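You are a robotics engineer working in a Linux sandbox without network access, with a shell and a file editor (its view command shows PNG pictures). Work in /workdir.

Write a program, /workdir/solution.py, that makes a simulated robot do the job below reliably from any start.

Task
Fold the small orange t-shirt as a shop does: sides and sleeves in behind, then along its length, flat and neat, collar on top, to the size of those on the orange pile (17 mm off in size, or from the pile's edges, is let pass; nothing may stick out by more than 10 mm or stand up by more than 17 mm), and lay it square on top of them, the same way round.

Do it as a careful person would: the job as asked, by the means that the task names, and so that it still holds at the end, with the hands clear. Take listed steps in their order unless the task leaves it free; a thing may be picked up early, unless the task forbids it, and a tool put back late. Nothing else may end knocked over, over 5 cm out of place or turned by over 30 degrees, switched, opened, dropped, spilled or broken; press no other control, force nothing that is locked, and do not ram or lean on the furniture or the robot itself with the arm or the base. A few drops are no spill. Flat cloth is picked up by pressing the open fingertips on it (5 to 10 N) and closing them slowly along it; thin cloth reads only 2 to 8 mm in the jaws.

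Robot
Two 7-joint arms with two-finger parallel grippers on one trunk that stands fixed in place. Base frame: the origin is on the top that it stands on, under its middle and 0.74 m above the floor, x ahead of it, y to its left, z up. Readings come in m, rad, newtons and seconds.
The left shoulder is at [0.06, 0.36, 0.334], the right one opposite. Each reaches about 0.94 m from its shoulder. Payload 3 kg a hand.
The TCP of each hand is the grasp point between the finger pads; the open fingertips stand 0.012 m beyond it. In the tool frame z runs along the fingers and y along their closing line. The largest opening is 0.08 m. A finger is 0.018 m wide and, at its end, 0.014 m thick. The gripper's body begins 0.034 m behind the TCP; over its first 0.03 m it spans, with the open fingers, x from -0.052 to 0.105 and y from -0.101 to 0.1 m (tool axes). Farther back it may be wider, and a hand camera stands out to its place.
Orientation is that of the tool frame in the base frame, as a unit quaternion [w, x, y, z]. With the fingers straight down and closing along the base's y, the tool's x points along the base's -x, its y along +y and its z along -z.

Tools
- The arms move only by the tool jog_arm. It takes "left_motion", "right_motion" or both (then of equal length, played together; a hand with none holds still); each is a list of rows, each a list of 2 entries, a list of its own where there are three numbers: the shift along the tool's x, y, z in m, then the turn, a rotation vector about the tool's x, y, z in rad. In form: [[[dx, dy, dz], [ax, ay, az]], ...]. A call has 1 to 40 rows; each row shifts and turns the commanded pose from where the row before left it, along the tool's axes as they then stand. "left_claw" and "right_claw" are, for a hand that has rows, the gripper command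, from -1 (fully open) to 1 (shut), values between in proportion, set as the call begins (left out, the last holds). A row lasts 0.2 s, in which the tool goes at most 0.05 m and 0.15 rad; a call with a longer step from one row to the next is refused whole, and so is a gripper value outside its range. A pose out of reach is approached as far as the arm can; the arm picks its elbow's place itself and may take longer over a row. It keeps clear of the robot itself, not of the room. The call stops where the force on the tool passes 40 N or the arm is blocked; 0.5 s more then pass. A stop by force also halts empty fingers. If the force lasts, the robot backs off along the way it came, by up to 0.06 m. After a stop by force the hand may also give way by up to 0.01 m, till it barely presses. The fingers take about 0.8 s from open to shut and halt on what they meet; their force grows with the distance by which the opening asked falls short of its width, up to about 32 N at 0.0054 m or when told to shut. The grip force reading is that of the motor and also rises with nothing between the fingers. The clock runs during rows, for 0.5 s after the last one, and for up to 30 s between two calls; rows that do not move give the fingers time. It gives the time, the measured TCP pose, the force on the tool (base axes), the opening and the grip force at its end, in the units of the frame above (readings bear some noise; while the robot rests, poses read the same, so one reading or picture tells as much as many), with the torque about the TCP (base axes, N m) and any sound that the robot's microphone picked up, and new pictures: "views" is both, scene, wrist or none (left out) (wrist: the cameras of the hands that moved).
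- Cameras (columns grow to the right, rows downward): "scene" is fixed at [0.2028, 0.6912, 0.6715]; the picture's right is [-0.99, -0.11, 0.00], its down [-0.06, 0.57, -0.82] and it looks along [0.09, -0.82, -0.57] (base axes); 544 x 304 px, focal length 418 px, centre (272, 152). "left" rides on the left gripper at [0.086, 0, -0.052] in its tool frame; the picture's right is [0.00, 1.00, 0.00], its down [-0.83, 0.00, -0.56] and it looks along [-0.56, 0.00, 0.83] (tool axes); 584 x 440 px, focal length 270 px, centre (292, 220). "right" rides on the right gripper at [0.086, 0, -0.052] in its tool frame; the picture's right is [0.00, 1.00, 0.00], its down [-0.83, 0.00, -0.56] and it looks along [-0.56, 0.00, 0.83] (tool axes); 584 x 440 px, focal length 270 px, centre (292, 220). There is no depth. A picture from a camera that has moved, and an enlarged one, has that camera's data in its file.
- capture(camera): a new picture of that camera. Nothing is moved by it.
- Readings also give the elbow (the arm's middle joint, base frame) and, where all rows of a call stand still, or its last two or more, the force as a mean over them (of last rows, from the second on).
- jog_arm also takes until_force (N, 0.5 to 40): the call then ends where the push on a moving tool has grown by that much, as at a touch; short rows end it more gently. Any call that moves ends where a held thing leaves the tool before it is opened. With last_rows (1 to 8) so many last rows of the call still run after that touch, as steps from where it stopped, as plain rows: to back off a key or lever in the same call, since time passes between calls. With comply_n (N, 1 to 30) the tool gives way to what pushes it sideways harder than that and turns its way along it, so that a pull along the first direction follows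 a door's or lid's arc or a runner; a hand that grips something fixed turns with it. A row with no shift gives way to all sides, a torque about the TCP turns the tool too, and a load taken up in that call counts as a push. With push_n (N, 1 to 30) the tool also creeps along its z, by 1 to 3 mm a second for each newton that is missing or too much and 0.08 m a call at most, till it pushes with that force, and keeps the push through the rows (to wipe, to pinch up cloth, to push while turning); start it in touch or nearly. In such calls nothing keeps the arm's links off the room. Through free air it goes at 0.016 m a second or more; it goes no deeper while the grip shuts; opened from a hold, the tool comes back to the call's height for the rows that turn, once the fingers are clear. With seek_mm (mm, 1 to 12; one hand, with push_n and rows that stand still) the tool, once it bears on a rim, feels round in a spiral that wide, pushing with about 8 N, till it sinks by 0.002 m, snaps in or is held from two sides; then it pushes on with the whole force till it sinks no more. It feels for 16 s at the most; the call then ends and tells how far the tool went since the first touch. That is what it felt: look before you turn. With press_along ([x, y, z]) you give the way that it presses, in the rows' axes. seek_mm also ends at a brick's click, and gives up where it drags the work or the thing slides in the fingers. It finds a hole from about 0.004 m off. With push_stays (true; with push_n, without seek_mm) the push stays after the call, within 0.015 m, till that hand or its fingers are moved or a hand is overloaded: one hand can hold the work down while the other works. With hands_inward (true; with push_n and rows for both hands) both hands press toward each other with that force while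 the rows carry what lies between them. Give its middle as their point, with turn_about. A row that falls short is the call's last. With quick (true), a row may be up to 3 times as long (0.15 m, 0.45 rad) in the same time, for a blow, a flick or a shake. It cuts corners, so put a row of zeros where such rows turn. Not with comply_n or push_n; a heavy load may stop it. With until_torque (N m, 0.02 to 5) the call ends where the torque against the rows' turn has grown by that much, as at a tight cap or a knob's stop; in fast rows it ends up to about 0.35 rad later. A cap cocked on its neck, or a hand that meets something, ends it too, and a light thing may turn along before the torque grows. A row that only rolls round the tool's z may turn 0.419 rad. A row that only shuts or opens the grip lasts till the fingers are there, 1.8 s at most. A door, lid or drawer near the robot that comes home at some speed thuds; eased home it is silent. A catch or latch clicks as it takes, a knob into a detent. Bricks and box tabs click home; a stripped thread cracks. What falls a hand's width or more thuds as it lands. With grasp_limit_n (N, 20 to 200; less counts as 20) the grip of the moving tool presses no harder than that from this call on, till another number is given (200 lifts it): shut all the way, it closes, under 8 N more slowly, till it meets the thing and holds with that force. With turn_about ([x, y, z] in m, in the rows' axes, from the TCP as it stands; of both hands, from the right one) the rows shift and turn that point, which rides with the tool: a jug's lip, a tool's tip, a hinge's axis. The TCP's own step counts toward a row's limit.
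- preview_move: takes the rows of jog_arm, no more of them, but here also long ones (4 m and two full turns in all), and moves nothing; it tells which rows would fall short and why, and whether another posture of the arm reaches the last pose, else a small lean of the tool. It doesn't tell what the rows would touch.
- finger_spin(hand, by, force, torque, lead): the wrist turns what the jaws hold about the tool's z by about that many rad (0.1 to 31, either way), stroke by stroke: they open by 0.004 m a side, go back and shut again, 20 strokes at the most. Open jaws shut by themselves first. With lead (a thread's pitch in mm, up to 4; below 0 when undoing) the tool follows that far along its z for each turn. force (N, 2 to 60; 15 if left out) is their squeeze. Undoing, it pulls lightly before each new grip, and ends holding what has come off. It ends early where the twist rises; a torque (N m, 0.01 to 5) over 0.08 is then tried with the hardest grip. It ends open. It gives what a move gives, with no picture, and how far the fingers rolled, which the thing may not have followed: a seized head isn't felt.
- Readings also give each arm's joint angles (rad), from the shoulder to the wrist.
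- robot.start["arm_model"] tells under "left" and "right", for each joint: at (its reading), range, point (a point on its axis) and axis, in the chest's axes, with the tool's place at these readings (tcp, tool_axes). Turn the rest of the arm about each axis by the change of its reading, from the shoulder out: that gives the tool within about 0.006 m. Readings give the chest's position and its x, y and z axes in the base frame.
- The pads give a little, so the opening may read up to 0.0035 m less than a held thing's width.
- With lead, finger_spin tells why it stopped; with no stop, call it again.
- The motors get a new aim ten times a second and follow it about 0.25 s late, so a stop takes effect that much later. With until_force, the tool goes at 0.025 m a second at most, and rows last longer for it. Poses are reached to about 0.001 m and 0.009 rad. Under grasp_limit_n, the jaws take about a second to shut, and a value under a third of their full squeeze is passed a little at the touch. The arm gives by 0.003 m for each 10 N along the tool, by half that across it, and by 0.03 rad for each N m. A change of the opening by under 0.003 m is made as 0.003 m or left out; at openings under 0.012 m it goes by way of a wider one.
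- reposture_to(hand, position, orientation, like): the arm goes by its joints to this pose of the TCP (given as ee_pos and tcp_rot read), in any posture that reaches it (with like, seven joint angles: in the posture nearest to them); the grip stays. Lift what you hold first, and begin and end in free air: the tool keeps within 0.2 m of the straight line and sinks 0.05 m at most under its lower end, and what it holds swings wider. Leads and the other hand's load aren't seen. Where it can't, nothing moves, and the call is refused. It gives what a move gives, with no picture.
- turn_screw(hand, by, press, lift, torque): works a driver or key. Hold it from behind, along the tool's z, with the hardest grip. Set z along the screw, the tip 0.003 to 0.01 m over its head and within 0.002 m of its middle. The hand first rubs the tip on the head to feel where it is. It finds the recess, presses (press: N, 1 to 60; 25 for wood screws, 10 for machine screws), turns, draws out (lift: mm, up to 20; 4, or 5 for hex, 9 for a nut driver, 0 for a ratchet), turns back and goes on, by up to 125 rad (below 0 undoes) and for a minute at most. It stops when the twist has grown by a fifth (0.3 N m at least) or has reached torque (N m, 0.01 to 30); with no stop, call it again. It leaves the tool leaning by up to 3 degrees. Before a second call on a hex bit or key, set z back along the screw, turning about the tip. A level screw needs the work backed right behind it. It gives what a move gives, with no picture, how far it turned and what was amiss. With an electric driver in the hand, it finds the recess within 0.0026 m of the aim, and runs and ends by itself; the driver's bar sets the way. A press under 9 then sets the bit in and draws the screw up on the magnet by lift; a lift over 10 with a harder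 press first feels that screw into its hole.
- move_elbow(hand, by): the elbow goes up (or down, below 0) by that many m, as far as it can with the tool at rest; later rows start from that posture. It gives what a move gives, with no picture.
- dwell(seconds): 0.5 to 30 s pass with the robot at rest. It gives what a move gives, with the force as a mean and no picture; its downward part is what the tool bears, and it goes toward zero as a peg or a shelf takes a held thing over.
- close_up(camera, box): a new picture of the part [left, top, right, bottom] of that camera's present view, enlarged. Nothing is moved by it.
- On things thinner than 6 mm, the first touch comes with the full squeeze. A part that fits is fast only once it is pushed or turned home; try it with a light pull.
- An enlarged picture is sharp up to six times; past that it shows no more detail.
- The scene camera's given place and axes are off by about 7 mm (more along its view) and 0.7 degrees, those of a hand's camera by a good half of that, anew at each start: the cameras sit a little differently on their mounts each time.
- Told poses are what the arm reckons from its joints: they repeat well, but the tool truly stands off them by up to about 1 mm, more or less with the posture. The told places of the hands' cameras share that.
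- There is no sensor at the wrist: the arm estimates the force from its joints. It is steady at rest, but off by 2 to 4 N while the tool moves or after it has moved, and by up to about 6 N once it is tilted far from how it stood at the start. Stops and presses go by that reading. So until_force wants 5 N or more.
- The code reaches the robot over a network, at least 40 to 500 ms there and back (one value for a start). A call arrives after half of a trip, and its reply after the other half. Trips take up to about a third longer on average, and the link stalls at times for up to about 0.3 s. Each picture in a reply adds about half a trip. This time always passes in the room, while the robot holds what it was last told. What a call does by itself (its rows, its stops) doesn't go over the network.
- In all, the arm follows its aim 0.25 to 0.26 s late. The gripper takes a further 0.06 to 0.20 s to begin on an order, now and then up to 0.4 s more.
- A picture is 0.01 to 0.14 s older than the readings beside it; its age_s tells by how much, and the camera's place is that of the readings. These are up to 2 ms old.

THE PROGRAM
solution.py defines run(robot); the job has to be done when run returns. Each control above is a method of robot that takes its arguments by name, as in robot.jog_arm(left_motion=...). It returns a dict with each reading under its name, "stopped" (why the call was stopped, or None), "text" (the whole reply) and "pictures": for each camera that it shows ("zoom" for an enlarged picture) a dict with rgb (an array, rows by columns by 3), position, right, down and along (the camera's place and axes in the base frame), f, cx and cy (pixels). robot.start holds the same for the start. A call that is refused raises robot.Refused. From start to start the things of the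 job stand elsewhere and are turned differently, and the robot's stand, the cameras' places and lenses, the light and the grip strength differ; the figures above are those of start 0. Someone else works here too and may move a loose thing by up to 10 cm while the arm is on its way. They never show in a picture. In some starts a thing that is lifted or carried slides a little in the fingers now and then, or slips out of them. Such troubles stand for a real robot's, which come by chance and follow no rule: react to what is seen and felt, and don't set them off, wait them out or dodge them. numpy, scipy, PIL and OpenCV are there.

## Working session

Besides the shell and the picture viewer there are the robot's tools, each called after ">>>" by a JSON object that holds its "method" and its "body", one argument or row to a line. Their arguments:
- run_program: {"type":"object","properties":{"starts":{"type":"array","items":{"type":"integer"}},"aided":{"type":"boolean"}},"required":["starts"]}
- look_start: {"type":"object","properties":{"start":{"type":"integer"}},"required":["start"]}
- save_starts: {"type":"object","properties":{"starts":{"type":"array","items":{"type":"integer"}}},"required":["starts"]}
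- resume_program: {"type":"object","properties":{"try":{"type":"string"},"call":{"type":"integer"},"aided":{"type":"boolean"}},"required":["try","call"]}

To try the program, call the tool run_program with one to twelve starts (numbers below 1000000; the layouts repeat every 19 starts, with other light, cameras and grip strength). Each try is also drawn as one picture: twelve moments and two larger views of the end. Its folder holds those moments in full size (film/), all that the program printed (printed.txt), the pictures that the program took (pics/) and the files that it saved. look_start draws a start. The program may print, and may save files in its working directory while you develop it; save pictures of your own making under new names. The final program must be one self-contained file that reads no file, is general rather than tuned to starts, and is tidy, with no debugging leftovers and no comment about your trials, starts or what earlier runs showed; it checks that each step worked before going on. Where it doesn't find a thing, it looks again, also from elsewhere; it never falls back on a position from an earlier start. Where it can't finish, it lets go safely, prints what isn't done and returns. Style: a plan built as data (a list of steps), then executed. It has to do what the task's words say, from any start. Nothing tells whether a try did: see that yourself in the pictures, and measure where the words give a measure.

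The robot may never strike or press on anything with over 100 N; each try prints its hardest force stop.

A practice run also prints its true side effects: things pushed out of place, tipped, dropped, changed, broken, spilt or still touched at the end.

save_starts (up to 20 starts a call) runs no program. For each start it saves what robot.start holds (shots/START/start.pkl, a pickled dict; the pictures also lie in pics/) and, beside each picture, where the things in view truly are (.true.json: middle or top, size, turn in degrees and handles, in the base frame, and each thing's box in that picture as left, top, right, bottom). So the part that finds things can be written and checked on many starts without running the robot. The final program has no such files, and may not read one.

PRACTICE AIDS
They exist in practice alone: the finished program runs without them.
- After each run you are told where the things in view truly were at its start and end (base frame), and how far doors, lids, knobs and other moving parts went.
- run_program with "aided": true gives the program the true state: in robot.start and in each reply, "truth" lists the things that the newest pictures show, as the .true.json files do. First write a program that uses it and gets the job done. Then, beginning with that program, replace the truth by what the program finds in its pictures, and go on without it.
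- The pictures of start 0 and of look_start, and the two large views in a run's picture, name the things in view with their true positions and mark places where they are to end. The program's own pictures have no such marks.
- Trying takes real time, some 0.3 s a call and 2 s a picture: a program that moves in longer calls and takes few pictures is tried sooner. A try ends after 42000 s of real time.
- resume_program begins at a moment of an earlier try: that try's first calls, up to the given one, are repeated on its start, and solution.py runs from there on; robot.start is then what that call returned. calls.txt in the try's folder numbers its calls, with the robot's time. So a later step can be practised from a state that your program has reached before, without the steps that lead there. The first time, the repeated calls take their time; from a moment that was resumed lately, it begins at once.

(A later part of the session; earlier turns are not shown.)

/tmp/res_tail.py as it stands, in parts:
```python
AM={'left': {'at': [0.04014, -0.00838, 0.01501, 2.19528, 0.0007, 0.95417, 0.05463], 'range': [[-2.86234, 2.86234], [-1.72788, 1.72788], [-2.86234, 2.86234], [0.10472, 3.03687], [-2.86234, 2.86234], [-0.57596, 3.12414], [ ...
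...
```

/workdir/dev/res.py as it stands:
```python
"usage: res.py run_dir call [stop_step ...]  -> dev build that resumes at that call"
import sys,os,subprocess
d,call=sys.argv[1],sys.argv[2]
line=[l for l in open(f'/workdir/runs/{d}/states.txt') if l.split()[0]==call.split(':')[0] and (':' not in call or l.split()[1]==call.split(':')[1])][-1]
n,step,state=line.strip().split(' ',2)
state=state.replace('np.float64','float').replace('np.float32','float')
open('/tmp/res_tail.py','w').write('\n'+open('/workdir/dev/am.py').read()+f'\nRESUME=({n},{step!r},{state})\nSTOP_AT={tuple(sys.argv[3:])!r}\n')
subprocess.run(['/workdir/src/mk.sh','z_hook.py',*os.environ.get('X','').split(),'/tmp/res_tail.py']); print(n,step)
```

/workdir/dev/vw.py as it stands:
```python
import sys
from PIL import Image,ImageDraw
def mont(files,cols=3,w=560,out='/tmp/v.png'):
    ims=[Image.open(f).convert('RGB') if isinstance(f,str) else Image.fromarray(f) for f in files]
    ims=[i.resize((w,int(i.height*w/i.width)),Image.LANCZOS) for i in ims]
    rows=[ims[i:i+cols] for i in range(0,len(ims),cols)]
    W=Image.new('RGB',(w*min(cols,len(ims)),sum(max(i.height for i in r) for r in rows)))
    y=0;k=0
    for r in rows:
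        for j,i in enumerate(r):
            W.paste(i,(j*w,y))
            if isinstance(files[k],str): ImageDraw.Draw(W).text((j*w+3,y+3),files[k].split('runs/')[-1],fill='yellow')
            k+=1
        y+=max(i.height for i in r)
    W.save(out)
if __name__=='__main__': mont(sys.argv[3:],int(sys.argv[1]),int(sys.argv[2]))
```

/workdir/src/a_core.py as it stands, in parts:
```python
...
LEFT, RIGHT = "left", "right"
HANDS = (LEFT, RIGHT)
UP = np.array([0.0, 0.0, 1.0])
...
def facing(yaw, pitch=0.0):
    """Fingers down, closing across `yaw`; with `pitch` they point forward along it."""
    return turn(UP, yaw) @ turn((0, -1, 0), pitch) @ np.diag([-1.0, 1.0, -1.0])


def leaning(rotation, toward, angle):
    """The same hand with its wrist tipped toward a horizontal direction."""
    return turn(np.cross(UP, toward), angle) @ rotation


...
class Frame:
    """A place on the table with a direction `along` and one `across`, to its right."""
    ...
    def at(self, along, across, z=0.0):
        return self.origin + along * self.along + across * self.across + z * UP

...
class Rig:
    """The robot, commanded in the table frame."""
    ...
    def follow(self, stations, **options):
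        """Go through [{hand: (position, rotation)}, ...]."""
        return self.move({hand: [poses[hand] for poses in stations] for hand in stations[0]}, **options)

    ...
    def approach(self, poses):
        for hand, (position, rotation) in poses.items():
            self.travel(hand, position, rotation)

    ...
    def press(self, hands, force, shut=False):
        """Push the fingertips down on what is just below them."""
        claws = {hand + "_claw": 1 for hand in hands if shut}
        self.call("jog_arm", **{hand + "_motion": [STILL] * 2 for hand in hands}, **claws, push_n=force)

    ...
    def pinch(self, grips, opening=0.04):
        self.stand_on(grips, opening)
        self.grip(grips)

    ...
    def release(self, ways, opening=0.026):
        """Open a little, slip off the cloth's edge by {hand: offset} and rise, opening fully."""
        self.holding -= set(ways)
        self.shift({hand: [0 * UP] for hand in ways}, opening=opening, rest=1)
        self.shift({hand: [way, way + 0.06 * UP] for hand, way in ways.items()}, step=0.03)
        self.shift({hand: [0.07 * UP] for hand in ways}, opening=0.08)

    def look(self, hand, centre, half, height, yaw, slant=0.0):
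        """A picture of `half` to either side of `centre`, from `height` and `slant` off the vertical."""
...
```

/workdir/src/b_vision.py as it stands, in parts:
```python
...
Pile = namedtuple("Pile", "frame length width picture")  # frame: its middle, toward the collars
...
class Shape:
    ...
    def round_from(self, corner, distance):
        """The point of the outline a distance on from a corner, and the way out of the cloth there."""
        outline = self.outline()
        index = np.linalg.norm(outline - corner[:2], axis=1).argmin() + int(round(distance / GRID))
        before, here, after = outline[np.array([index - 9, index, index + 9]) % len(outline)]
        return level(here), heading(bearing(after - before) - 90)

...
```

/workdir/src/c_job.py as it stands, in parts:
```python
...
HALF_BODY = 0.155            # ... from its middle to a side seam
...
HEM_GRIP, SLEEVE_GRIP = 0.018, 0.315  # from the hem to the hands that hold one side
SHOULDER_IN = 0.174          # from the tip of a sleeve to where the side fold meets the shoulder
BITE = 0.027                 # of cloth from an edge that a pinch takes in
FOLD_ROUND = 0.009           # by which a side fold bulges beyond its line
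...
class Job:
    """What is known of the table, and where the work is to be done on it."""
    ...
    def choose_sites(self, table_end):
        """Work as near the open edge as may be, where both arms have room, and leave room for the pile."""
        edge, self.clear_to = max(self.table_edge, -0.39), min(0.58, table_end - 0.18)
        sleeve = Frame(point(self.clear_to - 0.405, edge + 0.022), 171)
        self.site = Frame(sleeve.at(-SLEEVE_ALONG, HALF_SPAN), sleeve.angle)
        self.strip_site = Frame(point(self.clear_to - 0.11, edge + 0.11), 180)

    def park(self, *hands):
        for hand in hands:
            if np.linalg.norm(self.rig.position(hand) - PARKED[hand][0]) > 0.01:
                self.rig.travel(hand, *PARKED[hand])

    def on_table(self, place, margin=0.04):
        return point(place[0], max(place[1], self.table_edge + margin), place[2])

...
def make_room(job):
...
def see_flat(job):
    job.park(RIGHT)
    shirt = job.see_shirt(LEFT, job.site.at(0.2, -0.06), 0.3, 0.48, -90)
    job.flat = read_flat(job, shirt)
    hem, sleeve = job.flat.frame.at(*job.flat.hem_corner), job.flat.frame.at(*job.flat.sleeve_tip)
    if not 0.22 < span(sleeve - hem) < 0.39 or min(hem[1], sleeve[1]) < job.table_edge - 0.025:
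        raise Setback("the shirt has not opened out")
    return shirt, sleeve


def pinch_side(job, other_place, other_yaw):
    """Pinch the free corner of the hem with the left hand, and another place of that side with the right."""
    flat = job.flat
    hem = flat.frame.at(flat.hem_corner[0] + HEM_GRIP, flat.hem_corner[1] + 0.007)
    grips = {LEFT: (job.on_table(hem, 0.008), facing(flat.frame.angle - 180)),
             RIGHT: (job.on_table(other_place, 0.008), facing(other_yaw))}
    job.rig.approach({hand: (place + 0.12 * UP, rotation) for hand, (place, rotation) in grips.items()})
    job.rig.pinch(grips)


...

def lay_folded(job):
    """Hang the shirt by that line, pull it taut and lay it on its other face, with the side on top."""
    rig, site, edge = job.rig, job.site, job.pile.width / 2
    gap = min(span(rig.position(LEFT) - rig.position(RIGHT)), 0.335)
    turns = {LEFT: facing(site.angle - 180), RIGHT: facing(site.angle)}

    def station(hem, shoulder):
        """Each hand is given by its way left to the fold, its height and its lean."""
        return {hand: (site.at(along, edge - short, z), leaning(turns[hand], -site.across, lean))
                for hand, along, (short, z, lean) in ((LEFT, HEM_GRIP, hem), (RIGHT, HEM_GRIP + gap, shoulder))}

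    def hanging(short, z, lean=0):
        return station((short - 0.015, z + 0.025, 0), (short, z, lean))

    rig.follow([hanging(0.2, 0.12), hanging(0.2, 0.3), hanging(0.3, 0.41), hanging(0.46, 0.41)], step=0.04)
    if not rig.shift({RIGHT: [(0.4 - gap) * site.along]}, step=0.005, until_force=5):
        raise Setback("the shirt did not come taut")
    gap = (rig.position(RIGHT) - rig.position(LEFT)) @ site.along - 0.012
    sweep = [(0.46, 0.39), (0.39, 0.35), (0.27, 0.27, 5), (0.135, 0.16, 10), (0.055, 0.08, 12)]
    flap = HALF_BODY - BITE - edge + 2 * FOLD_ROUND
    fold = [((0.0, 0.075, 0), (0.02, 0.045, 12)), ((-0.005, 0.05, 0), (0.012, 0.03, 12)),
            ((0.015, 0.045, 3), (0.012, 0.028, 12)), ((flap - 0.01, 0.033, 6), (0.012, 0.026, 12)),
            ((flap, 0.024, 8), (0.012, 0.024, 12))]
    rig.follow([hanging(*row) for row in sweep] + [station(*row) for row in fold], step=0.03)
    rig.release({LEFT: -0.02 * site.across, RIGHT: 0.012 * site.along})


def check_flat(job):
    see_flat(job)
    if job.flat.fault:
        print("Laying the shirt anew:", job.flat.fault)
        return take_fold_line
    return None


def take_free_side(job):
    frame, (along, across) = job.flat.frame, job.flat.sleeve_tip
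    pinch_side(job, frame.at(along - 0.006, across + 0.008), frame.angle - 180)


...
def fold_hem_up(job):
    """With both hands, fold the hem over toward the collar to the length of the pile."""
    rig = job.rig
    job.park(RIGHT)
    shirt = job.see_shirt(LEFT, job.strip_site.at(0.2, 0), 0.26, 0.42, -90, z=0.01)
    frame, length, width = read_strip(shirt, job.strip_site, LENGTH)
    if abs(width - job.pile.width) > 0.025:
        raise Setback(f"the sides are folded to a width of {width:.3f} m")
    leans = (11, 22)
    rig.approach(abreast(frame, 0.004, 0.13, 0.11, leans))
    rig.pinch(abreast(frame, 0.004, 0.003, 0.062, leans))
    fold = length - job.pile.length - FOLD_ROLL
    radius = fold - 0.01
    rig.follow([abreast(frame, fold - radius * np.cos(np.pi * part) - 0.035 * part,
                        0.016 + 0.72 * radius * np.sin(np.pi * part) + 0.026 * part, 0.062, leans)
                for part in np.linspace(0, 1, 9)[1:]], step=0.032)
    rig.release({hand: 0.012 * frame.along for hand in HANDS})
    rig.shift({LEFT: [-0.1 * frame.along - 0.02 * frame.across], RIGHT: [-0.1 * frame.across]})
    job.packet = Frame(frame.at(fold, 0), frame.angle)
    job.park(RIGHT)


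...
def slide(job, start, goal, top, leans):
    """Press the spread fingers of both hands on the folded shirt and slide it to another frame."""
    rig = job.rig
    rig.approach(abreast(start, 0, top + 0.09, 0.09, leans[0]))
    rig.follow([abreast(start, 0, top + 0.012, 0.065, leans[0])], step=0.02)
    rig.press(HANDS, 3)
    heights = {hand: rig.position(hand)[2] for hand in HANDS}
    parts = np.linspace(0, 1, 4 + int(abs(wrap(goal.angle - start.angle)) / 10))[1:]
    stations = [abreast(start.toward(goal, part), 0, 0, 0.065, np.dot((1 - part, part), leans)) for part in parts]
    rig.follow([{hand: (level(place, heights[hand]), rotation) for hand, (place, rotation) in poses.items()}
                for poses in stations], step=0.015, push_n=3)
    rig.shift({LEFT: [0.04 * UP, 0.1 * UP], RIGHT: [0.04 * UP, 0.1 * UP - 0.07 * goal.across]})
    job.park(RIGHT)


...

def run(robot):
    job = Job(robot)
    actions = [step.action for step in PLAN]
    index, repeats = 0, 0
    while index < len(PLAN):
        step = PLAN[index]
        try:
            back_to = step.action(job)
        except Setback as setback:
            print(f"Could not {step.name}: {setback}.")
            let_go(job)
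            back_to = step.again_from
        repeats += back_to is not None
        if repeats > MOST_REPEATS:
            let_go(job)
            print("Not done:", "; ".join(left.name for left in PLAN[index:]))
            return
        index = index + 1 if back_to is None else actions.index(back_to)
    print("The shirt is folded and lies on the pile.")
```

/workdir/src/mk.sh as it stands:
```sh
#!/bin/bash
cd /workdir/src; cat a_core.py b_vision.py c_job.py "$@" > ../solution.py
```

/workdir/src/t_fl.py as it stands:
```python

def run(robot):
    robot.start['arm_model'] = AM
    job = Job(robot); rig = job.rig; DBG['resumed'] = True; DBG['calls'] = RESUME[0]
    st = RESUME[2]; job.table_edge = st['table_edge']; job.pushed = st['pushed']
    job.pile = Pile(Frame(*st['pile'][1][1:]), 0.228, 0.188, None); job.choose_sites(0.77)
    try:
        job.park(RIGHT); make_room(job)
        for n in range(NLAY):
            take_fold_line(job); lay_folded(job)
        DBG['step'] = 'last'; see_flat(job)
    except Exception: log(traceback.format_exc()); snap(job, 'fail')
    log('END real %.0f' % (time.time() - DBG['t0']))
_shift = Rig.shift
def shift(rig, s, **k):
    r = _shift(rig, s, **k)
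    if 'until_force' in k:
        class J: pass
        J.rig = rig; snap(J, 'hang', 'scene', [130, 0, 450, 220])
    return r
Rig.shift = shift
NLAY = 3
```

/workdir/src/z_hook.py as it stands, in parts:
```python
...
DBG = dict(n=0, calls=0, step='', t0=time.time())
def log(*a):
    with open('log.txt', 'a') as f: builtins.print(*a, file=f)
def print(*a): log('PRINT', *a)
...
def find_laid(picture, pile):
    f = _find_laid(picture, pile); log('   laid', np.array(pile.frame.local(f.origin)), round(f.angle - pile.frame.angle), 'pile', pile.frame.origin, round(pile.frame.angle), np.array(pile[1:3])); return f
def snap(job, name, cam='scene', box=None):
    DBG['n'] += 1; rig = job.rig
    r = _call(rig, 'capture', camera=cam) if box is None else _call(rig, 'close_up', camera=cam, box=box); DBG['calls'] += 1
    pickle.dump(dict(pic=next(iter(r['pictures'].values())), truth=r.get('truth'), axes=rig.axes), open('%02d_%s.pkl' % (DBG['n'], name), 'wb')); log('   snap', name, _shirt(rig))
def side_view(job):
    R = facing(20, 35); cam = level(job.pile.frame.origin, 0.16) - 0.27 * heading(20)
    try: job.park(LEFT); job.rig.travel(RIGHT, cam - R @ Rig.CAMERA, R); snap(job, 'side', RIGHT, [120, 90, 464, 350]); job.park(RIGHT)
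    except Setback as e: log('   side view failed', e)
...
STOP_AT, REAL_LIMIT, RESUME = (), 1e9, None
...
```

View /tmp/v.png

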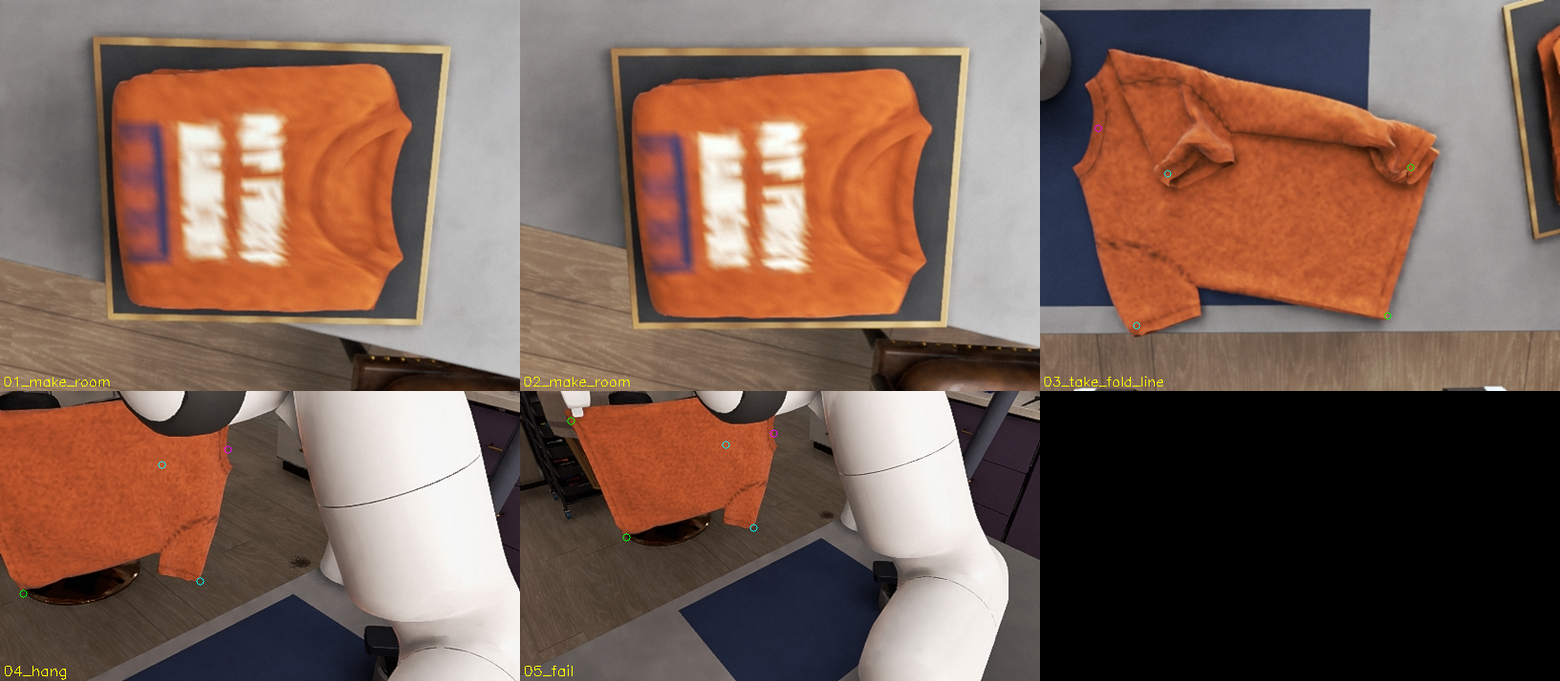

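```bash
cd /workdir; python3 - <<'E'
p='src/c_job.py'; s=open(p).read()
old=s[s.index("def lay_folded(job):"):s.index("def check_flat(job):")]
new='''def lay_folded(job):
    """Hang the shirt taut by that line and lay it on its other face, with the side on top."""
    rig, site, edge = job.rig, job.site, job.pile.width / 2
    turns = {LEFT: facing(site.angle - 180), RIGHT: facing(site.angle)}

    def station(hem, shoulder, gap=0.38):
        """Each hand is given by its way left to the fold, its height and its lean."""
        return {hand: (site.at(along, edge - short, z), leaning(turns[hand], -site.across, lean))
                for hand, along, (short, z, lean) in ((LEFT, HEM_GRIP, hem), (RIGHT, HEM_GRIP + gap, shoulder))}

    def hanging(short, z, lean=0, gap=0.385):
        return station((short - 0.015, z + 0.025, 0), (short, z, lean), gap)

    lift = [(0.2, 0.12, 0, 0.36), (0.2, 0.3), (0.3, 0.41), (0.46, 0.41)]
    sweep = [(0.46, 0.39), (0.39, 0.35), (0.27, 0.27, 8), (0.135, 0.16, 18), (0.055, 0.08, 22)]
    flap = HALF_BODY - BITE - edge + 2 * FOLD_ROUND
    fold = [((0.0, 0.075, 0), (0.02, 0.045, 22)), ((-0.005, 0.05, 0), (0.012, 0.03, 22)),
            ((0.015, 0.045, 3), (0.012, 0.028, 22)), ((flap - 0.01, 0.033, 6), (0.012, 0.026, 22)),
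            ((flap, 0.024, 8), (0.012, 0.024, 22))]
    rig.follow([hanging(*row) for row in lift], step=0.04, rest=2)
    rig.follow([hanging(*row) for row in sweep] + [station(*row) for row in fold], step=0.03)
    rig.release({LEFT: -0.02 * site.across, RIGHT: 0.012 * site.along})


'''
s=s.replace(old,new); open(p,'w').write(s)
p='src/t_fl.py'; s=open(p).read()
s=s[:s.index("_shift = Rig.shift")]+"NLAY = 3\n"
open(p,'w').write(s)
E
src/mk.sh z_hook.py; python3 dev/mock.py 0 | grep lay_folded;  X=t_fl.py python3 dev/res.py 022_start0 62
```

```text
    ('lay_folded', 'rpole') (-0.064, 75, [0.13, 0.01, 0.02], [1.96, 0.48, -0.35, 2.4, 1.75, 0.35, -3.8])
    ('lay_folded', 'rlim') (-0.149, 75, [0.13, 0.01, 0.02], [1.96, 0.48, -0.35, 2.4, 1.75, 0.35, -3.8])
62 take_free_side
```

>>> {"method": "resume_program", "body": {
  "try": "022_start0",
  "call": 62,
  "aided": true
}}

```text
start 0: the program ran to its end; ended at 255 s after 55 calls; force stops 0; side effects: kt board was pushed out of place; picture: runs/034_start0/film.png
truly, at the start (base frame, m): small orange t-shirt middle [0.178, 0.033, 0.022], its own corners (two of the hem, then the upper outer ends) [[0.227, 0.007, 0.003], [0.171, 0.033, 0.002], [0.208, 0.097, 0.001], [0.114, -0.072, 0.002]], the middle of its top edge [0.122, 0.048, 0.002], 22% lying open; folded orange t-shirt middle [0.448, 0.304, 0.037], turned 57.0 degrees; folded orange t-shirt middle [0.432, 0.303, 0.016], turned 54.0 degrees; shirt board middle [0.441, 0.303, 0.003], turned 55.0 degrees
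truly, at the end (base frame, m): small orange t-shirt middle [0.293, 0.115, 0.006], its own corners (two of the hem, then the upper outer ends) [[0.549, 0.129, 0.002], [0.438, 0.303, 0.008], [0.229, 0.066, 0.013], [0.323, -0.08, 0.001]], the middle of its top edge [0.107, 0.037, 0.002], 75% lying open
```

```bash
cd /workdir/runs/034_start0; cat log.txt | cut -c1-250; python3 ../../dev/v2.py 2 700 o 0.3 -0.15 0.3 0.005 *take_fold*.pkl *last*.pkl
```

```text
STEP make_room call 63 t=125 real 6
   pic 01_make_room open 0.77 top 0.031 corners [[ 0.453 -0.134  0.014] [ 0.436 -0.328  0.002] [ 0.094 -0.34   0.008] [ 0.153 -0.139  0.013] [ 0.067 -0.084  0.002]]
   touch 68 ('l', array([ 0.526, -0.115,  0.016]), 0.08, [-0.3, 0.3, 1.6]) gap 0.693
   pic 02_make_room open 0.77 top 0.031 corners [[ 0.453 -0.134  0.014] [ 0.436 -0.328  0.002] [ 0.094 -0.34   0.008] [ 0.153 -0.139  0.013] [ 0.067 -0.084  0.002]]
STEP take_fold_line call 73 t=144 real 30
   pic 03_take_fold_line open 0.77 top 0.031 corners [[ 0.453 -0.134  0.014] [ 0.436 -0.328  0.002] [ 0.094 -0.34   0.008] [ 0.153 -0.139  0.013] [ 0.067 -0.084  0.002]]
   flat [ 0.468 -0.183  0.   ] 166.1 [ 0.003 -0.153] [ 0.329 -0.255] 
   pinch {'l': (array([ 0.413, -0.32 ,  0.   ]), -14, 'z0.0149'), 'r': (array([ 0.061, -0.189,  0.   ]), 166, 'z0.0177')}
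   touch 81 ('l', array([ 0.413, -0.32 ,  0.015]), 0.0027, [0.2, 2.1, 6.4]) ('r', array([ 0.061, -0.189,  0.016]), 0.004, [1.2, 1.2, 5.3]) gap 0.376
STEP lay_folded call 81 t=162 real 101 ('l', 0.0027) ('r', 0.004)
STEP take_fold_line call 86 t=177 real 388
   pic 04_take_fold_line open 0.80 top 0.022 corners [[ 0.487 -0.305  0.008] [ 0.529 -0.1    0.008] [ 0.218 -0.123  0.012] [ 0.151 -0.32   0.001] [ 0.106 -0.062  0.002]]
   flat [ 0.521 -0.138  0.   ] 169.4 [ 0.003 -0.171] [ 0.328 -0.256] it lies face up
   pinch {'l': (array([ 0.47 , -0.296,  0.   ]), -11, 'z0.0176'), 'r': (array([ 0.108, -0.17 ,  0.   ]), 169, 'z0.0176')}
   touch 95 ('l', array([ 0.47 , -0.297,  0.016]), 0.0025, [-1.6, -1.2, 7.0]) ('r', array([ 0.109, -0.17 ,  0.015]), 0.0035, [0.5, 0.1, 6.2]) gap 0.383
STEP lay_folded call 95 t=198 real 497 ('l', 0.0025) ('r', 0.0035)
STEP take_fold_line call 100 t=213 real 676
   pic 05_take_fold_line open 0.79 top 0.026 corners [[ 0.535 -0.076  0.008] [ 0.475 -0.307  0.002] [ 0.151 -0.31   0.008] [ 0.207 -0.124  0.012] [ 0.095 -0.069  0.002]]
   flat [ 0.513 -0.138  0.   ] 170.5 [ 0.017 -0.183] [ 0.331 -0.244] the fold is off its line
   pinch {'l': (array([ 0.449, -0.306,  0.   ]), -10, 'z0.0149'), 'r': (array([ 0.095, -0.169,  0.   ]), 170, 'z0.0164')}
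   touch 109 ('l', array([ 0.449, -0.306,  0.015]), 0.0027, [-0.3, -0.9, 6.0]) ('r', array([ 0.096, -0.168,  0.015]), 0.004, [-1.2, 3.3, 5.6]) gap 0.379
STEP lay_folded call 109 t=234 real 755 ('l', 0.0027) ('r', 0.004)
   pic 06_last open 0.75 top 0.030 corners [[ 0.479 -0.297  0.002] [ 0.524 -0.095  0.008] [ 0.209 -0.115  0.013] [ 0.172 -0.285  0.001] [ 0.102 -0.049  0.002]]
   flat [ 0.511 -0.147  0.   ] 167.8 [ 0.007 -0.173] [ 0.305 -0.229] it lies face up
END real 868
```

View /tmp/v.png

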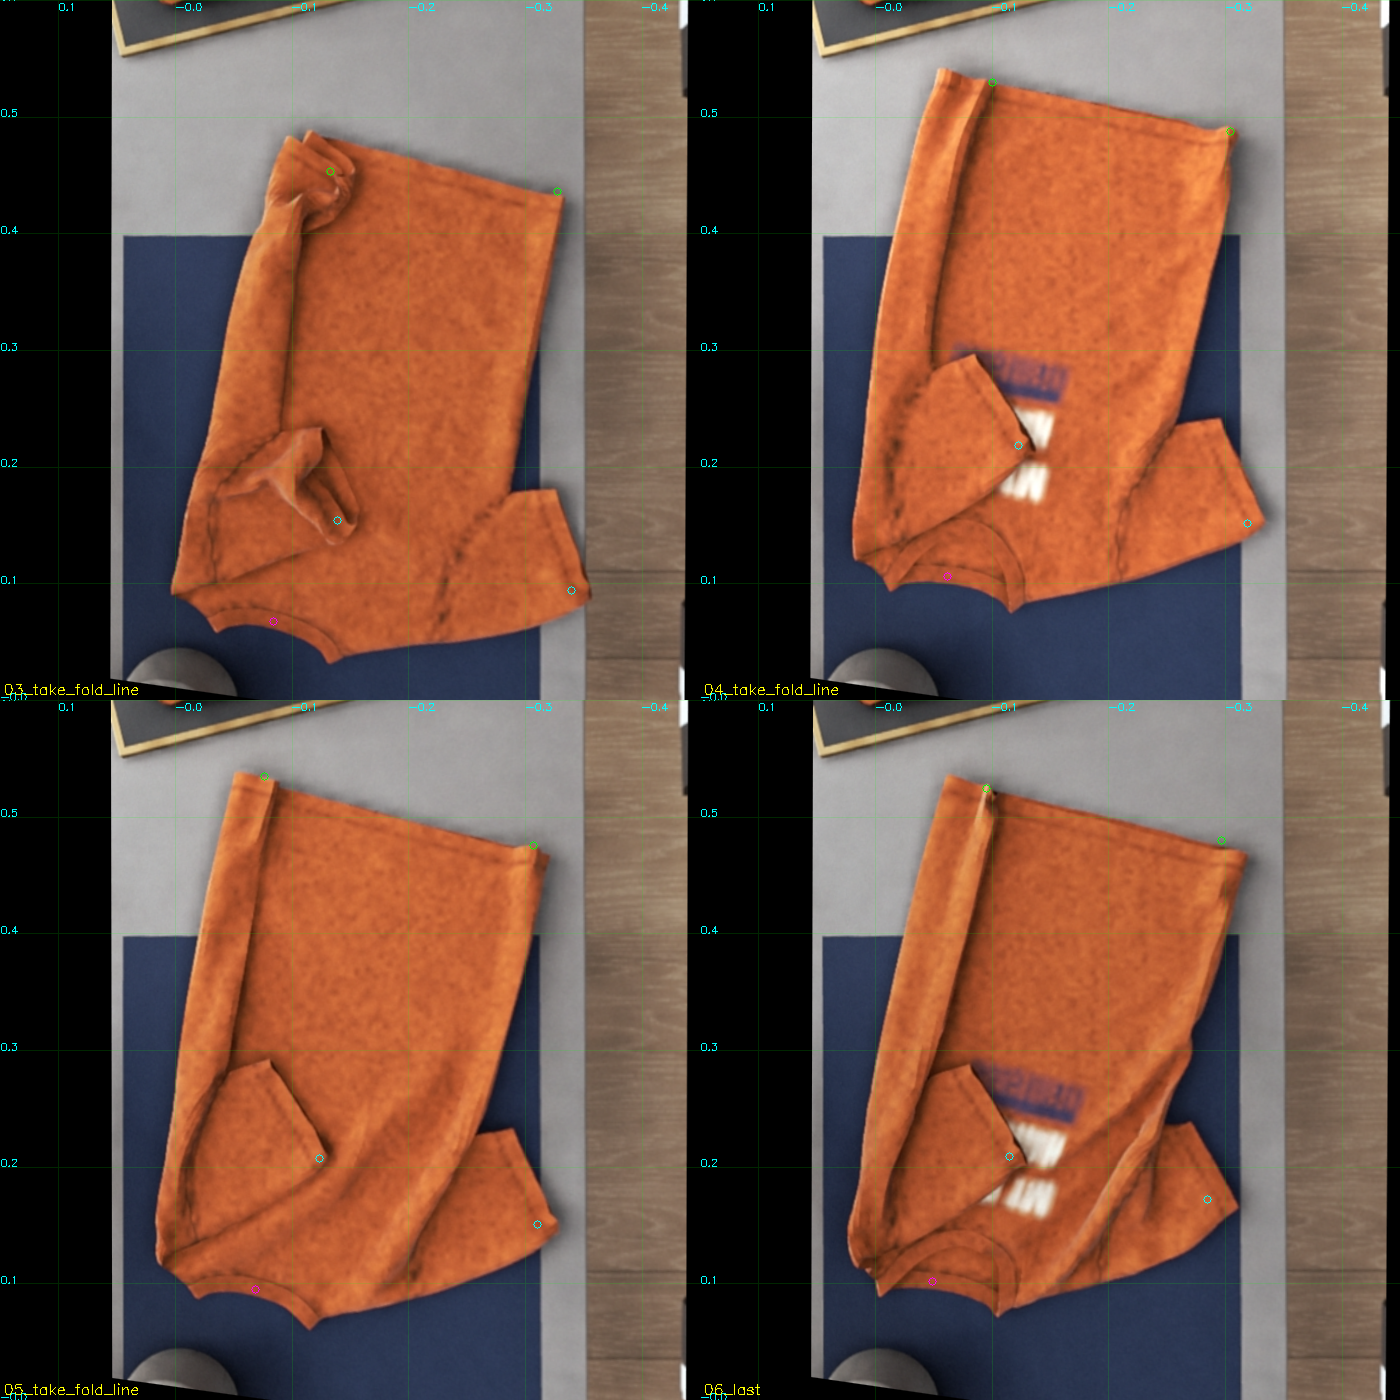

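```bash
cd /workdir; python3 - <<'E'
import json,glob
for k in (0,3,7):
    for f in sorted(glob.glob(f'shots/{k}/pics/*scene*.true.json')+glob.glob(f'shots/{k}/*scene*.true.json'))[:1]:
        print(f, json.dumps(json.load(open(f)))[:1500])
import pickle
d=pickle.load(open('runs/034_start0/02_make_room.pkl','rb')); print(d['truth'])
E
```

```text
shots/0/pics/000_scene.true.json {"time_s": 0.0, "things": [{"name": "small orange t-shirt", "centre": [0.178, 0.033, 0.022], "corners": [[0.259, -0.044, 0.015], [0.252, 0.094, 0.016], [0.089, 0.099, 0.01], [0.119, -0.082, 0.005]], "top_z": 0.065, "own_corners": [[0.227, 0.007, 0.003], [0.171, 0.033, 0.002], [0.208, 0.097, 0.001], [0.114, -0.072, 0.002]], "lies_open": 0.22, "neck": [0.122, 0.048, 0.002], "box": [267, 192, 362, 261]}, {"name": "folded orange t-shirt", "centre": [0.448, 0.304, 0.037], "size": [0.189, 0.229, 0.021], "yaw": 57.0, "tilt": 0, "foot_top_z": [0.027, 0.048], "box": [89, 260, 218, 304]}, {"name": "folded orange t-shirt", "centre": [0.432, 0.303, 0.016], "size": [0.189, 0.229, 0.021], "yaw": 54.0, "tilt": 0, "foot_top_z": [0.004, 0.028]}, {"name": "shirt board", "centre": [0.441, 0.303, 0.003], "size": [0.23, 0.28, 0.006], "yaw": 55.0, "tilt": 0, "foot_top_z": [0.0, 0.006], "box": [150, 251, 227, 304]}]}
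shots/3/pics/000_scene.true.json {"time_s": 0.0, "things": [{"name": "small orange t-shirt", "centre": [0.41, 0.063, 0.022], "corners": [[0.52, 0.041, 0.015], [0.44, 0.154, 0.017], [0.299, 0.071, 0.011], [0.422, -0.065, 0.005]], "top_z": 0.065, "own_corners": [[0.465, 0.068, 0.003], [0.404, 0.059, 0.002], [0.401, 0.133, 0.001], [0.411, -0.06, 0.002]], "lies_open": 0.21, "neck": [0.355, 0.046, 0.002], "box": [242, 206, 342, 279]}, {"name": "folded orange t-shirt", "centre": [0.593, 0.224, 0.037], "size": [0.189, 0.229, 0.021], "yaw": 37.0, "tilt": 0, "foot_top_z": [0.027, 0.048], "box": [272, 285, 391, 304]}, {"name": "folded orange t-shirt", "centre": [0.588, 0.234, 0.016], "size": [0.189, 0.229, 0.021], "yaw": 35.0, "tilt": 0, "foot_top_z": [0.004, 0.028]}, {"name": "shirt board", "centre": [0.586, 0.225, 0.003], "size": [0.23, 0.28, 0.006], "yaw": 36.0, "tilt": 0, "foot_top_z": [0.0, 0.006], "box": [250, 282, 403, 304]}]}
shots/7/pics/000_scene.true.json {"time_s": 0.0, "things": [{"name": "small orange t-shirt", "centre": [0.294, 0.146, 0.022], "corners": [[0.398, 0.105, 0.015], [0.34, 0.23, 0.017], [0.187, 0.173, 0.011], [0.283, 0.018, 0.005]], "top_z": 0.065, "own_corners": [[0.35, 0.141, 0.003], [0.288, 0.143, 0.002], [0.298, 0.216, 0.001], [0.274, 0.025, 0.002]], "lies_open": 0.22, "neck": [0.237, 0.139, 0.002], "box": [176, 197, 269, 255]}, {"name": "folded orange t-shirt", "centre": [0.537, 0.405, 0.037], "size": [0.189, 0.229, 0.021], "yaw": 27.0, "tilt": 0, "foot_top_z": [0.027, 0.048], "box": [293, 245, 437, 304]}, {"name": "folded orange t-shirt", "centre": [0.529, 0.41, 0.016], "size": [0.189, 0.229, 0.021], "yaw": 24.0, "tilt": 0, "foot_top_z": [0.004, 0.028], "box": [294, 284, 307, 304]}, {"name": "shirt board", "centre": [0.53, 0.407, 0.003], "size": [0.23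, 0.28, 0.006], "yaw": 26.0, "tilt": 0, "foot_top_z": [0.0, 0.006], "box": [269, 243, 453, 304]}]}
[{'name': 'small orange t-shirt', 'centre': [0.285, 0.066, 0.005], 'corners': [[0.54, 0.076, 0.002], [0.411, 0.278, 0.002], [0.069, 0.074, 0.012], [0.315, -0.181, 0.007]], 'top_z': 0.031, 'own_corners': [[0.415, 0.226, 0.014], [0.54, 0.076, 0.002], [0.307, -0.174, 0.008], [0.207, 0.01, 0.013]], 'lies_open': 0.77, 'neck': [0.107, -0.012, 0.002]}, {'name': 'folded orange t-shirt', 'centre': [0.545, 0.457, 0.037], 'size': [0.189, 0.229, 0.021], 'yaw': 60.0, 'tilt': 0, 'foot_top_z': [0.027, 0.048]}, {'name': 'folded orange t-shirt', 'centre': [0.529, 0.455, 0.016], 'size': [0.189, 0.229, 0.021], 'yaw': 58.0, 'tilt': 0, 'foot_top_z': [0.004, 0.028]}, {'name': 'shirt board', 'centre': [0.538, 0.456, 0.003], 'size': [0.23, 0.28, 0.006], 'yaw': 59.0, 'tilt': 0, 'foot_top_z': [0.0, 0.006]}]
```

```bash
cd /workdir; python3 - <<'E'
p='src/c_job.py'; s=open(p).read()
old=s[s.index("def pinch_side(job"):s.index("def check_flat(job):")]
new='''def pinch_side(job, hem, other, other_yaw):
    """Pinch the free side, with the left hand at the hem and with the right at another place."""
    grips = {LEFT: (job.on_table(hem, 0.008), facing(job.flat.frame.angle - 180)),
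             RIGHT: (job.on_table(other, 0.008), facing(other_yaw))}
    job.rig.approach({hand: (place + 0.12 * UP, rotation) for hand, (place, rotation) in grips.items()})
    job.rig.pinch(grips)


def take_fold_line(job):
    """Pinch up a ridge at both ends of the line where the free side is to be folded."""
    shirt, corner, sleeve = see_flat(job)
    frame = job.flat.frame
    hem, shoulder = shirt.round_from(corner, HEM_IN)[0], shirt.round_from(sleeve, -SHOULDER_IN)[0]
    pinch_side(job, hem + 0.014 * frame.along, shoulder - 0.014 * frame.along, frame.angle)


def lay_folded(job):
    """Hang the shirt taut by that line and lay it on its other face, with the side on top."""
    rig, site, edge = job.rig, job.site, job.pile.width / 2

    def station(short, z, lean=0, gap=0.378):
        """By the way that is left to the fold's place, the height, and the right hand's lean."""
        return {LEFT: (site.at(0.014, edge - short, z), leaning(facing(site.angle - 180), -site.across, lean / 3)),
                RIGHT: (site.at(0.014 + gap, edge - short, z), leaning(facing(site.angle), -site.across, lean))}

    lift = [(0.2, 0.12, 0, 0.36), (0.2, 0.3), (0.3, 0.41), (0.47, 0.41)]
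    sweep = [(0.47, 0.39), (0.41, 0.35), (0.28, 0.26, 8), (0.15, 0.16, 18), (0.06, 0.085, 22),
             (0.012, 0.045, 22), (0.004, 0.032, 22), (0.012, 0.022, 22, 0.374)]
    rig.follow([station(*row) for row in lift], step=0.04, rest=4)
    rig.follow([station(*row) for row in sweep], step=0.03)
    rig.release({LEFT: -0.012 * site.along, RIGHT: 0.012 * site.along})


'''
s=s.replace(old,new)
s=s.replace("    return shirt, sleeve\n","    return shirt, hem, sleeve\n")
s=s.replace("""    frame, (along, across) = job.flat.frame, job.flat.sleeve_tip
    pinch_side(job, frame.at(along - 0.006, across + 0.008), frame.angle - 180)""","""    frame, corner, tip = job.flat[:3]
    pinch_side(job, frame.at(*corner + (HEM_GRIP, 0.007)), frame.at(*tip + (-0.006, 0.008)), frame.angle - 180)""")
s=s.replace("SHOULDER_IN = 0.174          # from the tip of a sleeve to where the side fold meets the shoulder","SHOULDER_IN = 0.168          # from the tip of a sleeve to where the side fold meets the shoulder\nHEM_IN = 0.055               # from a corner of the hem to where it meets the hem")
s=s.replace("rig.press(HANDS, 3)","rig.press(HANDS, 6)").replace("for poses in stations], step=0.015, push_n=3)","for poses in stations], step=0.015, push_n=6)")
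s=s.replace("0.003, 0.062, leans","0.003, 0.07, leans").replace("* part, 0.062, leans)","* part, 0.07, leans)")
open(p,'w').write(s)
open('src/t_fl.py','w').write('''
def run(robot):
    robot.start['arm_model'] = AM
    job = Job(robot); rig = job.rig; DBG['resumed'] = True; DBG['calls'] = RESUME[0]
    st = RESUME[2]; job.table_edge = st['table_edge']; job.pushed = st['pushed']
    job.pile = Pile(Frame(*st['pile'][1][1:]), 0.228, 0.188, None); job.choose_sites(0.77)
    try:
        job.park(RIGHT); make_room(job)
        for f in (take_fold_line, lay_folded, take_fold_line, lay_folded, check_flat, take_free_side, fold_second_side, fold_hem_up, turn_packet, fetch_board, lay_on_pile): f(job)
        DBG['step'] = 'last'; find_laid(rig.look(LEFT, job.pile.frame.origin, 0.2, 0.34, job.pile.frame.angle - 90), job.pile); side_view(job)
    except Exception: log(traceback.format_exc()); snap(job, 'fail')
    log('END real %.0f' % (time.time() - DBG['t0']))
''')
E
src/mk.sh z_hook.py; python3 dev/mock.py 0; grep pinch /tmp/mock/log.txt;  X=t_fl.py python3 dev/res.py 022_start0 62
```

```text
0 t=393
    ('lay_flat', 'arms') (-0.004, 59, [0.22, -0.04, 0.26], [1.63, -0.12, -0.37, 2.44, 0.33, 0.67, -0.29])
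    ('lay_flat', 'rpole') (0.001, 59, [0.23, 0.04, 0.15], [1.7, 0.26, -0.26, 2.31, 1.07, 0.44, -0.13])
    ('lay_folded', 'rpole') (-0.058, 75, [0.14, 0.01, 0.02], [1.93, 0.5, -0.34, 2.38, 1.73, 0.36, -3.79])
    ('lay_folded', 'rlim') (-0.142, 75, [0.14, 0.01, 0.02], [1.93, 0.5, -0.34, 2.38, 1.73, 0.36, -3.79])
    ('check_flat', 'rpole') (-0.03, 77, [0.14, 0.01, 0.15], [2.03, 0.07, -0.49, 2.59, 0.99, 0.31, -3.14])
    ('turn_packet', 'arms') (0.013, 110, [0.12, -0.24, 0.04], [0.95, 0.22, -0.0, 2.89, 0.01, 0.04, 0.16])
    ('lay_on_pile', 'rlim') (-1.061, 136, [0.49, -0.02, 0.09], [3.92, -1.0, -2.57, 1.36, -0.96, 0.91, 0.72])
   pinch {'r': (array([ 0.111, -0.201,  0.   ]), 86, 'z0.0190')}
   pinch {'l': (array([ 0.364, -0.141,  0.   ]), -55, 'z0.0190')}
   pinch {'r': (array([ 0.249, -0.155,  0.   ]), 65, 'z0.0190')}
   pinch {'l': (array([ 0.494, -0.221,  0.   ]), -9, 'z0.0190'), 'r': (array([ 0.13 , -0.174,  0.   ]), 171, 'z0.0190')}
   pinch {'l': (array([ 0.48 , -0.267,  0.   ]), -9, 'z0.0190'), 'r': (array([ 0.186, -0.318,  0.   ]), -9, 'z0.0190')}
   pinch {'l': (array([ 0.466, -0.172,  0.003]), -90, 'z0.0220'), 'r': (array([ 0.466, -0.312,  0.003]), 90, 'z0.0220')}
   pinch {'l': (array([ 0.32 , -0.281,  0.006]), 180, 'z0.0250'), 'r': (array([ 0.172, -0.281,  0.006]), 0, 'z0.0250')}
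62 take_free_side
```

>>> {"method": "resume_program", "body": {
  "try": "022_start0",
  "call": 62,
  "aided": true
}}

```text
start 0: the program ran to its end; ended at 339 s after 96 calls; force stops 0; side effects: kt tee is still touched; picture: runs/035_start0/film.png
truly, at the start (base frame, m): small orange t-shirt middle [0.178, 0.033, 0.022], its own corners (two of the hem, then the upper outer ends) [[0.227, 0.007, 0.003], [0.171, 0.033, 0.002], [0.208, 0.097, 0.001], [0.114, -0.072, 0.002]], the middle of its top edge [0.122, 0.048, 0.002], 22% lying open; folded orange t-shirt middle [0.448, 0.304, 0.037], turned 57.0 degrees; folded orange t-shirt middle [0.432, 0.303, 0.016], turned 54.0 degrees; shirt board middle [0.441, 0.303, 0.003], turned 55.0 degrees
truly, at the end (base frame, m): small orange t-shirt middle [0.321, 0.015, 0.034], its own corners (two of the hem, then the upper outer ends) [[0.312, -0.046, 0.092], [0.398, 0.009, 0.096], [0.317, -0.018, 0.057], [0.354, 0.005, 0.052]], the middle of its top edge [0.354, -0.045, 0.069], 23% lying open; folded orange t-shirt middle [0.463, 0.341, 0.016], turned 58.0 degrees; folded orange t-shirt middle [0.478, 0.343, 0.037], turned 61.0 degrees; shirt board middle [0.471, 0.341, 0.003], turned 60.0 degrees
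```

```bash
cd /workdir/runs/035_start0; cat log.txt | cut -c1-250; python3 ../../dev/v2.py 3 560 o 0.3 -0.17 0.28 0.008 04*.pkl *check*.pkl *hem_up*.pkl *turn*.pkl *lay_on*.pkl
```

```text
STEP make_room call 63 t=125 real 6
   pic 01_make_room open 0.77 top 0.031 corners [[ 0.453 -0.134  0.014] [ 0.436 -0.328  0.002] [ 0.094 -0.34   0.008] [ 0.153 -0.139  0.013] [ 0.067 -0.084  0.002]]
   touch 68 ('l', array([ 0.526, -0.115,  0.016]), 0.08, [-0.3, 0.3, 1.6]) gap 0.693
   pic 02_make_room open 0.77 top 0.031 corners [[ 0.453 -0.134  0.014] [ 0.436 -0.328  0.002] [ 0.094 -0.34   0.008] [ 0.153 -0.139  0.013] [ 0.067 -0.084  0.002]]
STEP take_fold_line call 73 t=144 real 29
   pic 03_take_fold_line open 0.77 top 0.031 corners [[ 0.453 -0.134  0.014] [ 0.436 -0.328  0.002] [ 0.094 -0.34   0.008] [ 0.153 -0.139  0.013] [ 0.067 -0.084  0.002]]
   flat [ 0.468 -0.183  0.   ] 166.1 [ 0.003 -0.153] [ 0.329 -0.255] 
   pinch {'l': (array([ 0.429, -0.273,  0.   ]), -14, 'z0.0156'), 'r': (array([ 0.062, -0.195,  0.   ]), 166, 'z0.0174')}
   touch 81 ('l', array([ 0.429, -0.274,  0.015]), 0.0043, [-0.8, 1.6, 6.3]) ('r', array([ 0.062, -0.195,  0.016]), 0.004, [1.0, 0.6, 5.9]) gap 0.376
STEP lay_folded call 81 t=162 real 97 ('l', 0.0043) ('r', 0.004)
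STEP take_fold_line call 86 t=177 real 212
   pic 04_take_fold_line open 0.76 top 0.028 corners [[ 0.518 -0.283  0.005] [ 0.54  -0.103  0.009] [ 0.194 -0.122  0.012] [ 0.185 -0.315  0.004] [ 0.119 -0.069  0.002]]
   flat [ 0.536 -0.14   0.   ] 170.0 [-0.005 -0.146] [ 0.314 -0.245] it lies face up
   pinch {'l': (array([ 0.508, -0.229,  0.   ]), -10, 'z0.0173'), 'r': (array([ 0.129, -0.181,  0.   ]), 170, 'z0.0158')}
   touch 95 ('l', array([ 0.509, -0.23 ,  0.015]), 0.004, [-0.6, -0.3, 6.0]) ('r', array([ 0.13 , -0.181,  0.015]), 0.0037, [-0.9, 0.1, 5.4]) gap 0.382
STEP lay_folded call 95 t=198 real 281 ('l', 0.004) ('r', 0.0037)
STEP check_flat call 100 t=212 real 402
   pic 05_check_flat open 0.77 top 0.023 corners [[ 0.537 -0.1    0.013] [ 0.508 -0.276  0.002] [ 0.167 -0.321  0.004] [ 0.194 -0.105  0.007] [ 0.109 -0.068  0.002]]
   flat [ 0.528 -0.134  0.   ] 170.9 [ 0.004 -0.155] [ 0.324 -0.251] 
STEP take_free_side call 103 t=219 real 410
   pinch {'l': (array([ 0.482, -0.277,  0.   ]), -9, 'z0.0168'), 'r': (array([ 0.175, -0.323,  0.   ]), -9, 'z0.0167')}
   touch 109 ('l', array([ 0.482, -0.278,  0.016]), 0.0022, [-3.3, -0.4, 6.1]) ('r', array([ 0.176, -0.324,  0.015]), 0.0015, [0.4, 2.3, 3.6]) gap 0.310
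STEP fold_second_side call 109 t=228 real 450 ('l', 0.0022) ('r', 0.0015)
STEP fold_hem_up call 113 t=242 real 605
   pic 06_fold_hem_up open 0.58 top 0.028 corners [[ 0.49  -0.186  0.013] [ 0.472 -0.275  0.016] [ 0.148 -0.182  0.022] [ 0.151 -0.223  0.007] [ 0.063 -0.194  0.002]]
   strip [ 0.482 -0.223  0.   ] 177.0 [0.432 0.203]
   pinch {'l': (array([ 0.482, -0.153,  0.003]), -93, 'z0.0216'), 'r': (array([ 0.474, -0.293,  0.003]), 87, 'z0.0187')}
   touch 122 ('l', array([ 0.481, -0.154,  0.019]), 0.0025, [-1.9, 0.5, 5.6]) ('r', array([ 0.475, -0.29 ,  0.019]), 0.003, [-1.5, 0.5, 6.4]) gap 0.136
STEP turn_packet call 128 t=276 real 823
   pic 07_turn_packet open 0.33 top 0.045 corners [[ 0.118 -0.165  0.009] [ 0.111 -0.264  0.017] [ 0.158 -0.188  0.017] [ 0.164 -0.229  0.007] [ 0.075 -0.202  0.002]]
   strip [ 0.302 -0.21   0.   ] 179.9 [0.238 0.208]
STEP fetch_board call 137 t=296 real 903
   pic 08_fetch_board open 0.33 top 0.037 corners [[ 0.185 -0.264  0.006] [ 0.283 -0.29   0.016] [ 0.217 -0.228  0.017] [ 0.257 -0.234  0.008] [ 0.209 -0.313  0.002]]
   touch 142 ('l', array([ 0.859, -0.029,  0.015]), 0.0795, [0.3, 0.3, 1.6]) gap 1.007
   pic 09_fetch_board open 0.33 top 0.037 corners [[ 0.185 -0.264  0.006] [ 0.283 -0.29   0.016] [ 0.217 -0.228  0.017] [ 0.257 -0.234  0.008] [ 0.209 -0.313  0.002]]
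   pic 10_fetch_board open 0.33 top 0.037 corners [[ 0.185 -0.264  0.006] [ 0.283 -0.29   0.016] [ 0.217 -0.228  0.017] [ 0.257 -0.234  0.008] [ 0.209 -0.313  0.002]]
STEP lay_on_pile call 148 t=321 real 933
   pic 11_lay_on_pile open 0.33 top 0.037 corners [[ 0.185 -0.264  0.006] [ 0.283 -0.29   0.016] [ 0.217 -0.228  0.017] [ 0.257 -0.234  0.008] [ 0.209 -0.313  0.002]]
   strip [ 0.259 -0.095  0.   ] 257.7 [0.235 0.215]
   pinch {'l': (array([ 0.291, -0.292,  0.006]), 168, 'z0.0232'), 'r': (array([ 0.147, -0.261,  0.006]), -12, 'z0.0210')}
   touch 156 ('l', array([ 0.29 , -0.292,  0.021]), 0.0085, [-3.2, 2.2, 7.1]) ('r', array([ 0.148, -0.26 ,  0.021]), 0.008, [2.5, 2.3, 7.3]) gap 0.146
   note 157 jog_arm ['stopped in row 5 (left hand): the arm was blocked (arm near the other arm); the commanded pose is now the measured one']
Traceback (most recent call last):
  File "solution.py", line 1193, in run
    for f in (take_fold_line, lay_folded, take_fold_line, lay_folded, check_flat, take_free_side, fold_second_side, fold_hem_up, turn_packet, fetch_board, lay_on_pile): f(job)
                                                                                                                                                                         ~^^^^^
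  File "solution.py", line 1171, in go
    return fn(job)
  File "solution.py", line 1001, in lay_on_pile
    rig.follow([abreast(collar, along, z, half, leans) for along, z in lift]
    ~~~~~~~~~~^^^^^^^^^^^^^^^^^^^^^^^^^^^^^^^^^^^^^^^^^^^^^^^^^^^^^^^^^^^^^^
  File "solution.py", line 234, in follow
    return self.move({hand: [poses[hand] for poses in stations] for hand in stations[0]}, **options)
           ~~~~~~~~~^^^^^^^^^^^^^^^^^^^^^^^^^^^^^^^^^^^^^^^^^^^^^^^^^^^^^^^^^^^^^^^^^^^^^^^^^^^^^^^^
  File "solution.py", line 226, in move
    raise Setback(f"the arm was stopped: {stopped}")
<run_path>.Setback: the arm was stopped: stopped in row 5 (left hand): the arm was blocked (arm near the other arm); the commanded pose is now the measured one

   snap fail open 0.23 top 0.103 corners [[ 0.188 -0.253  0.092] [ 0.288 -0.274  0.096] [ 0.211 -0.237  0.057] [ 0.253 -0.246  0.052] [ 0.218 -0.282  0.069]]
END real 1061
```

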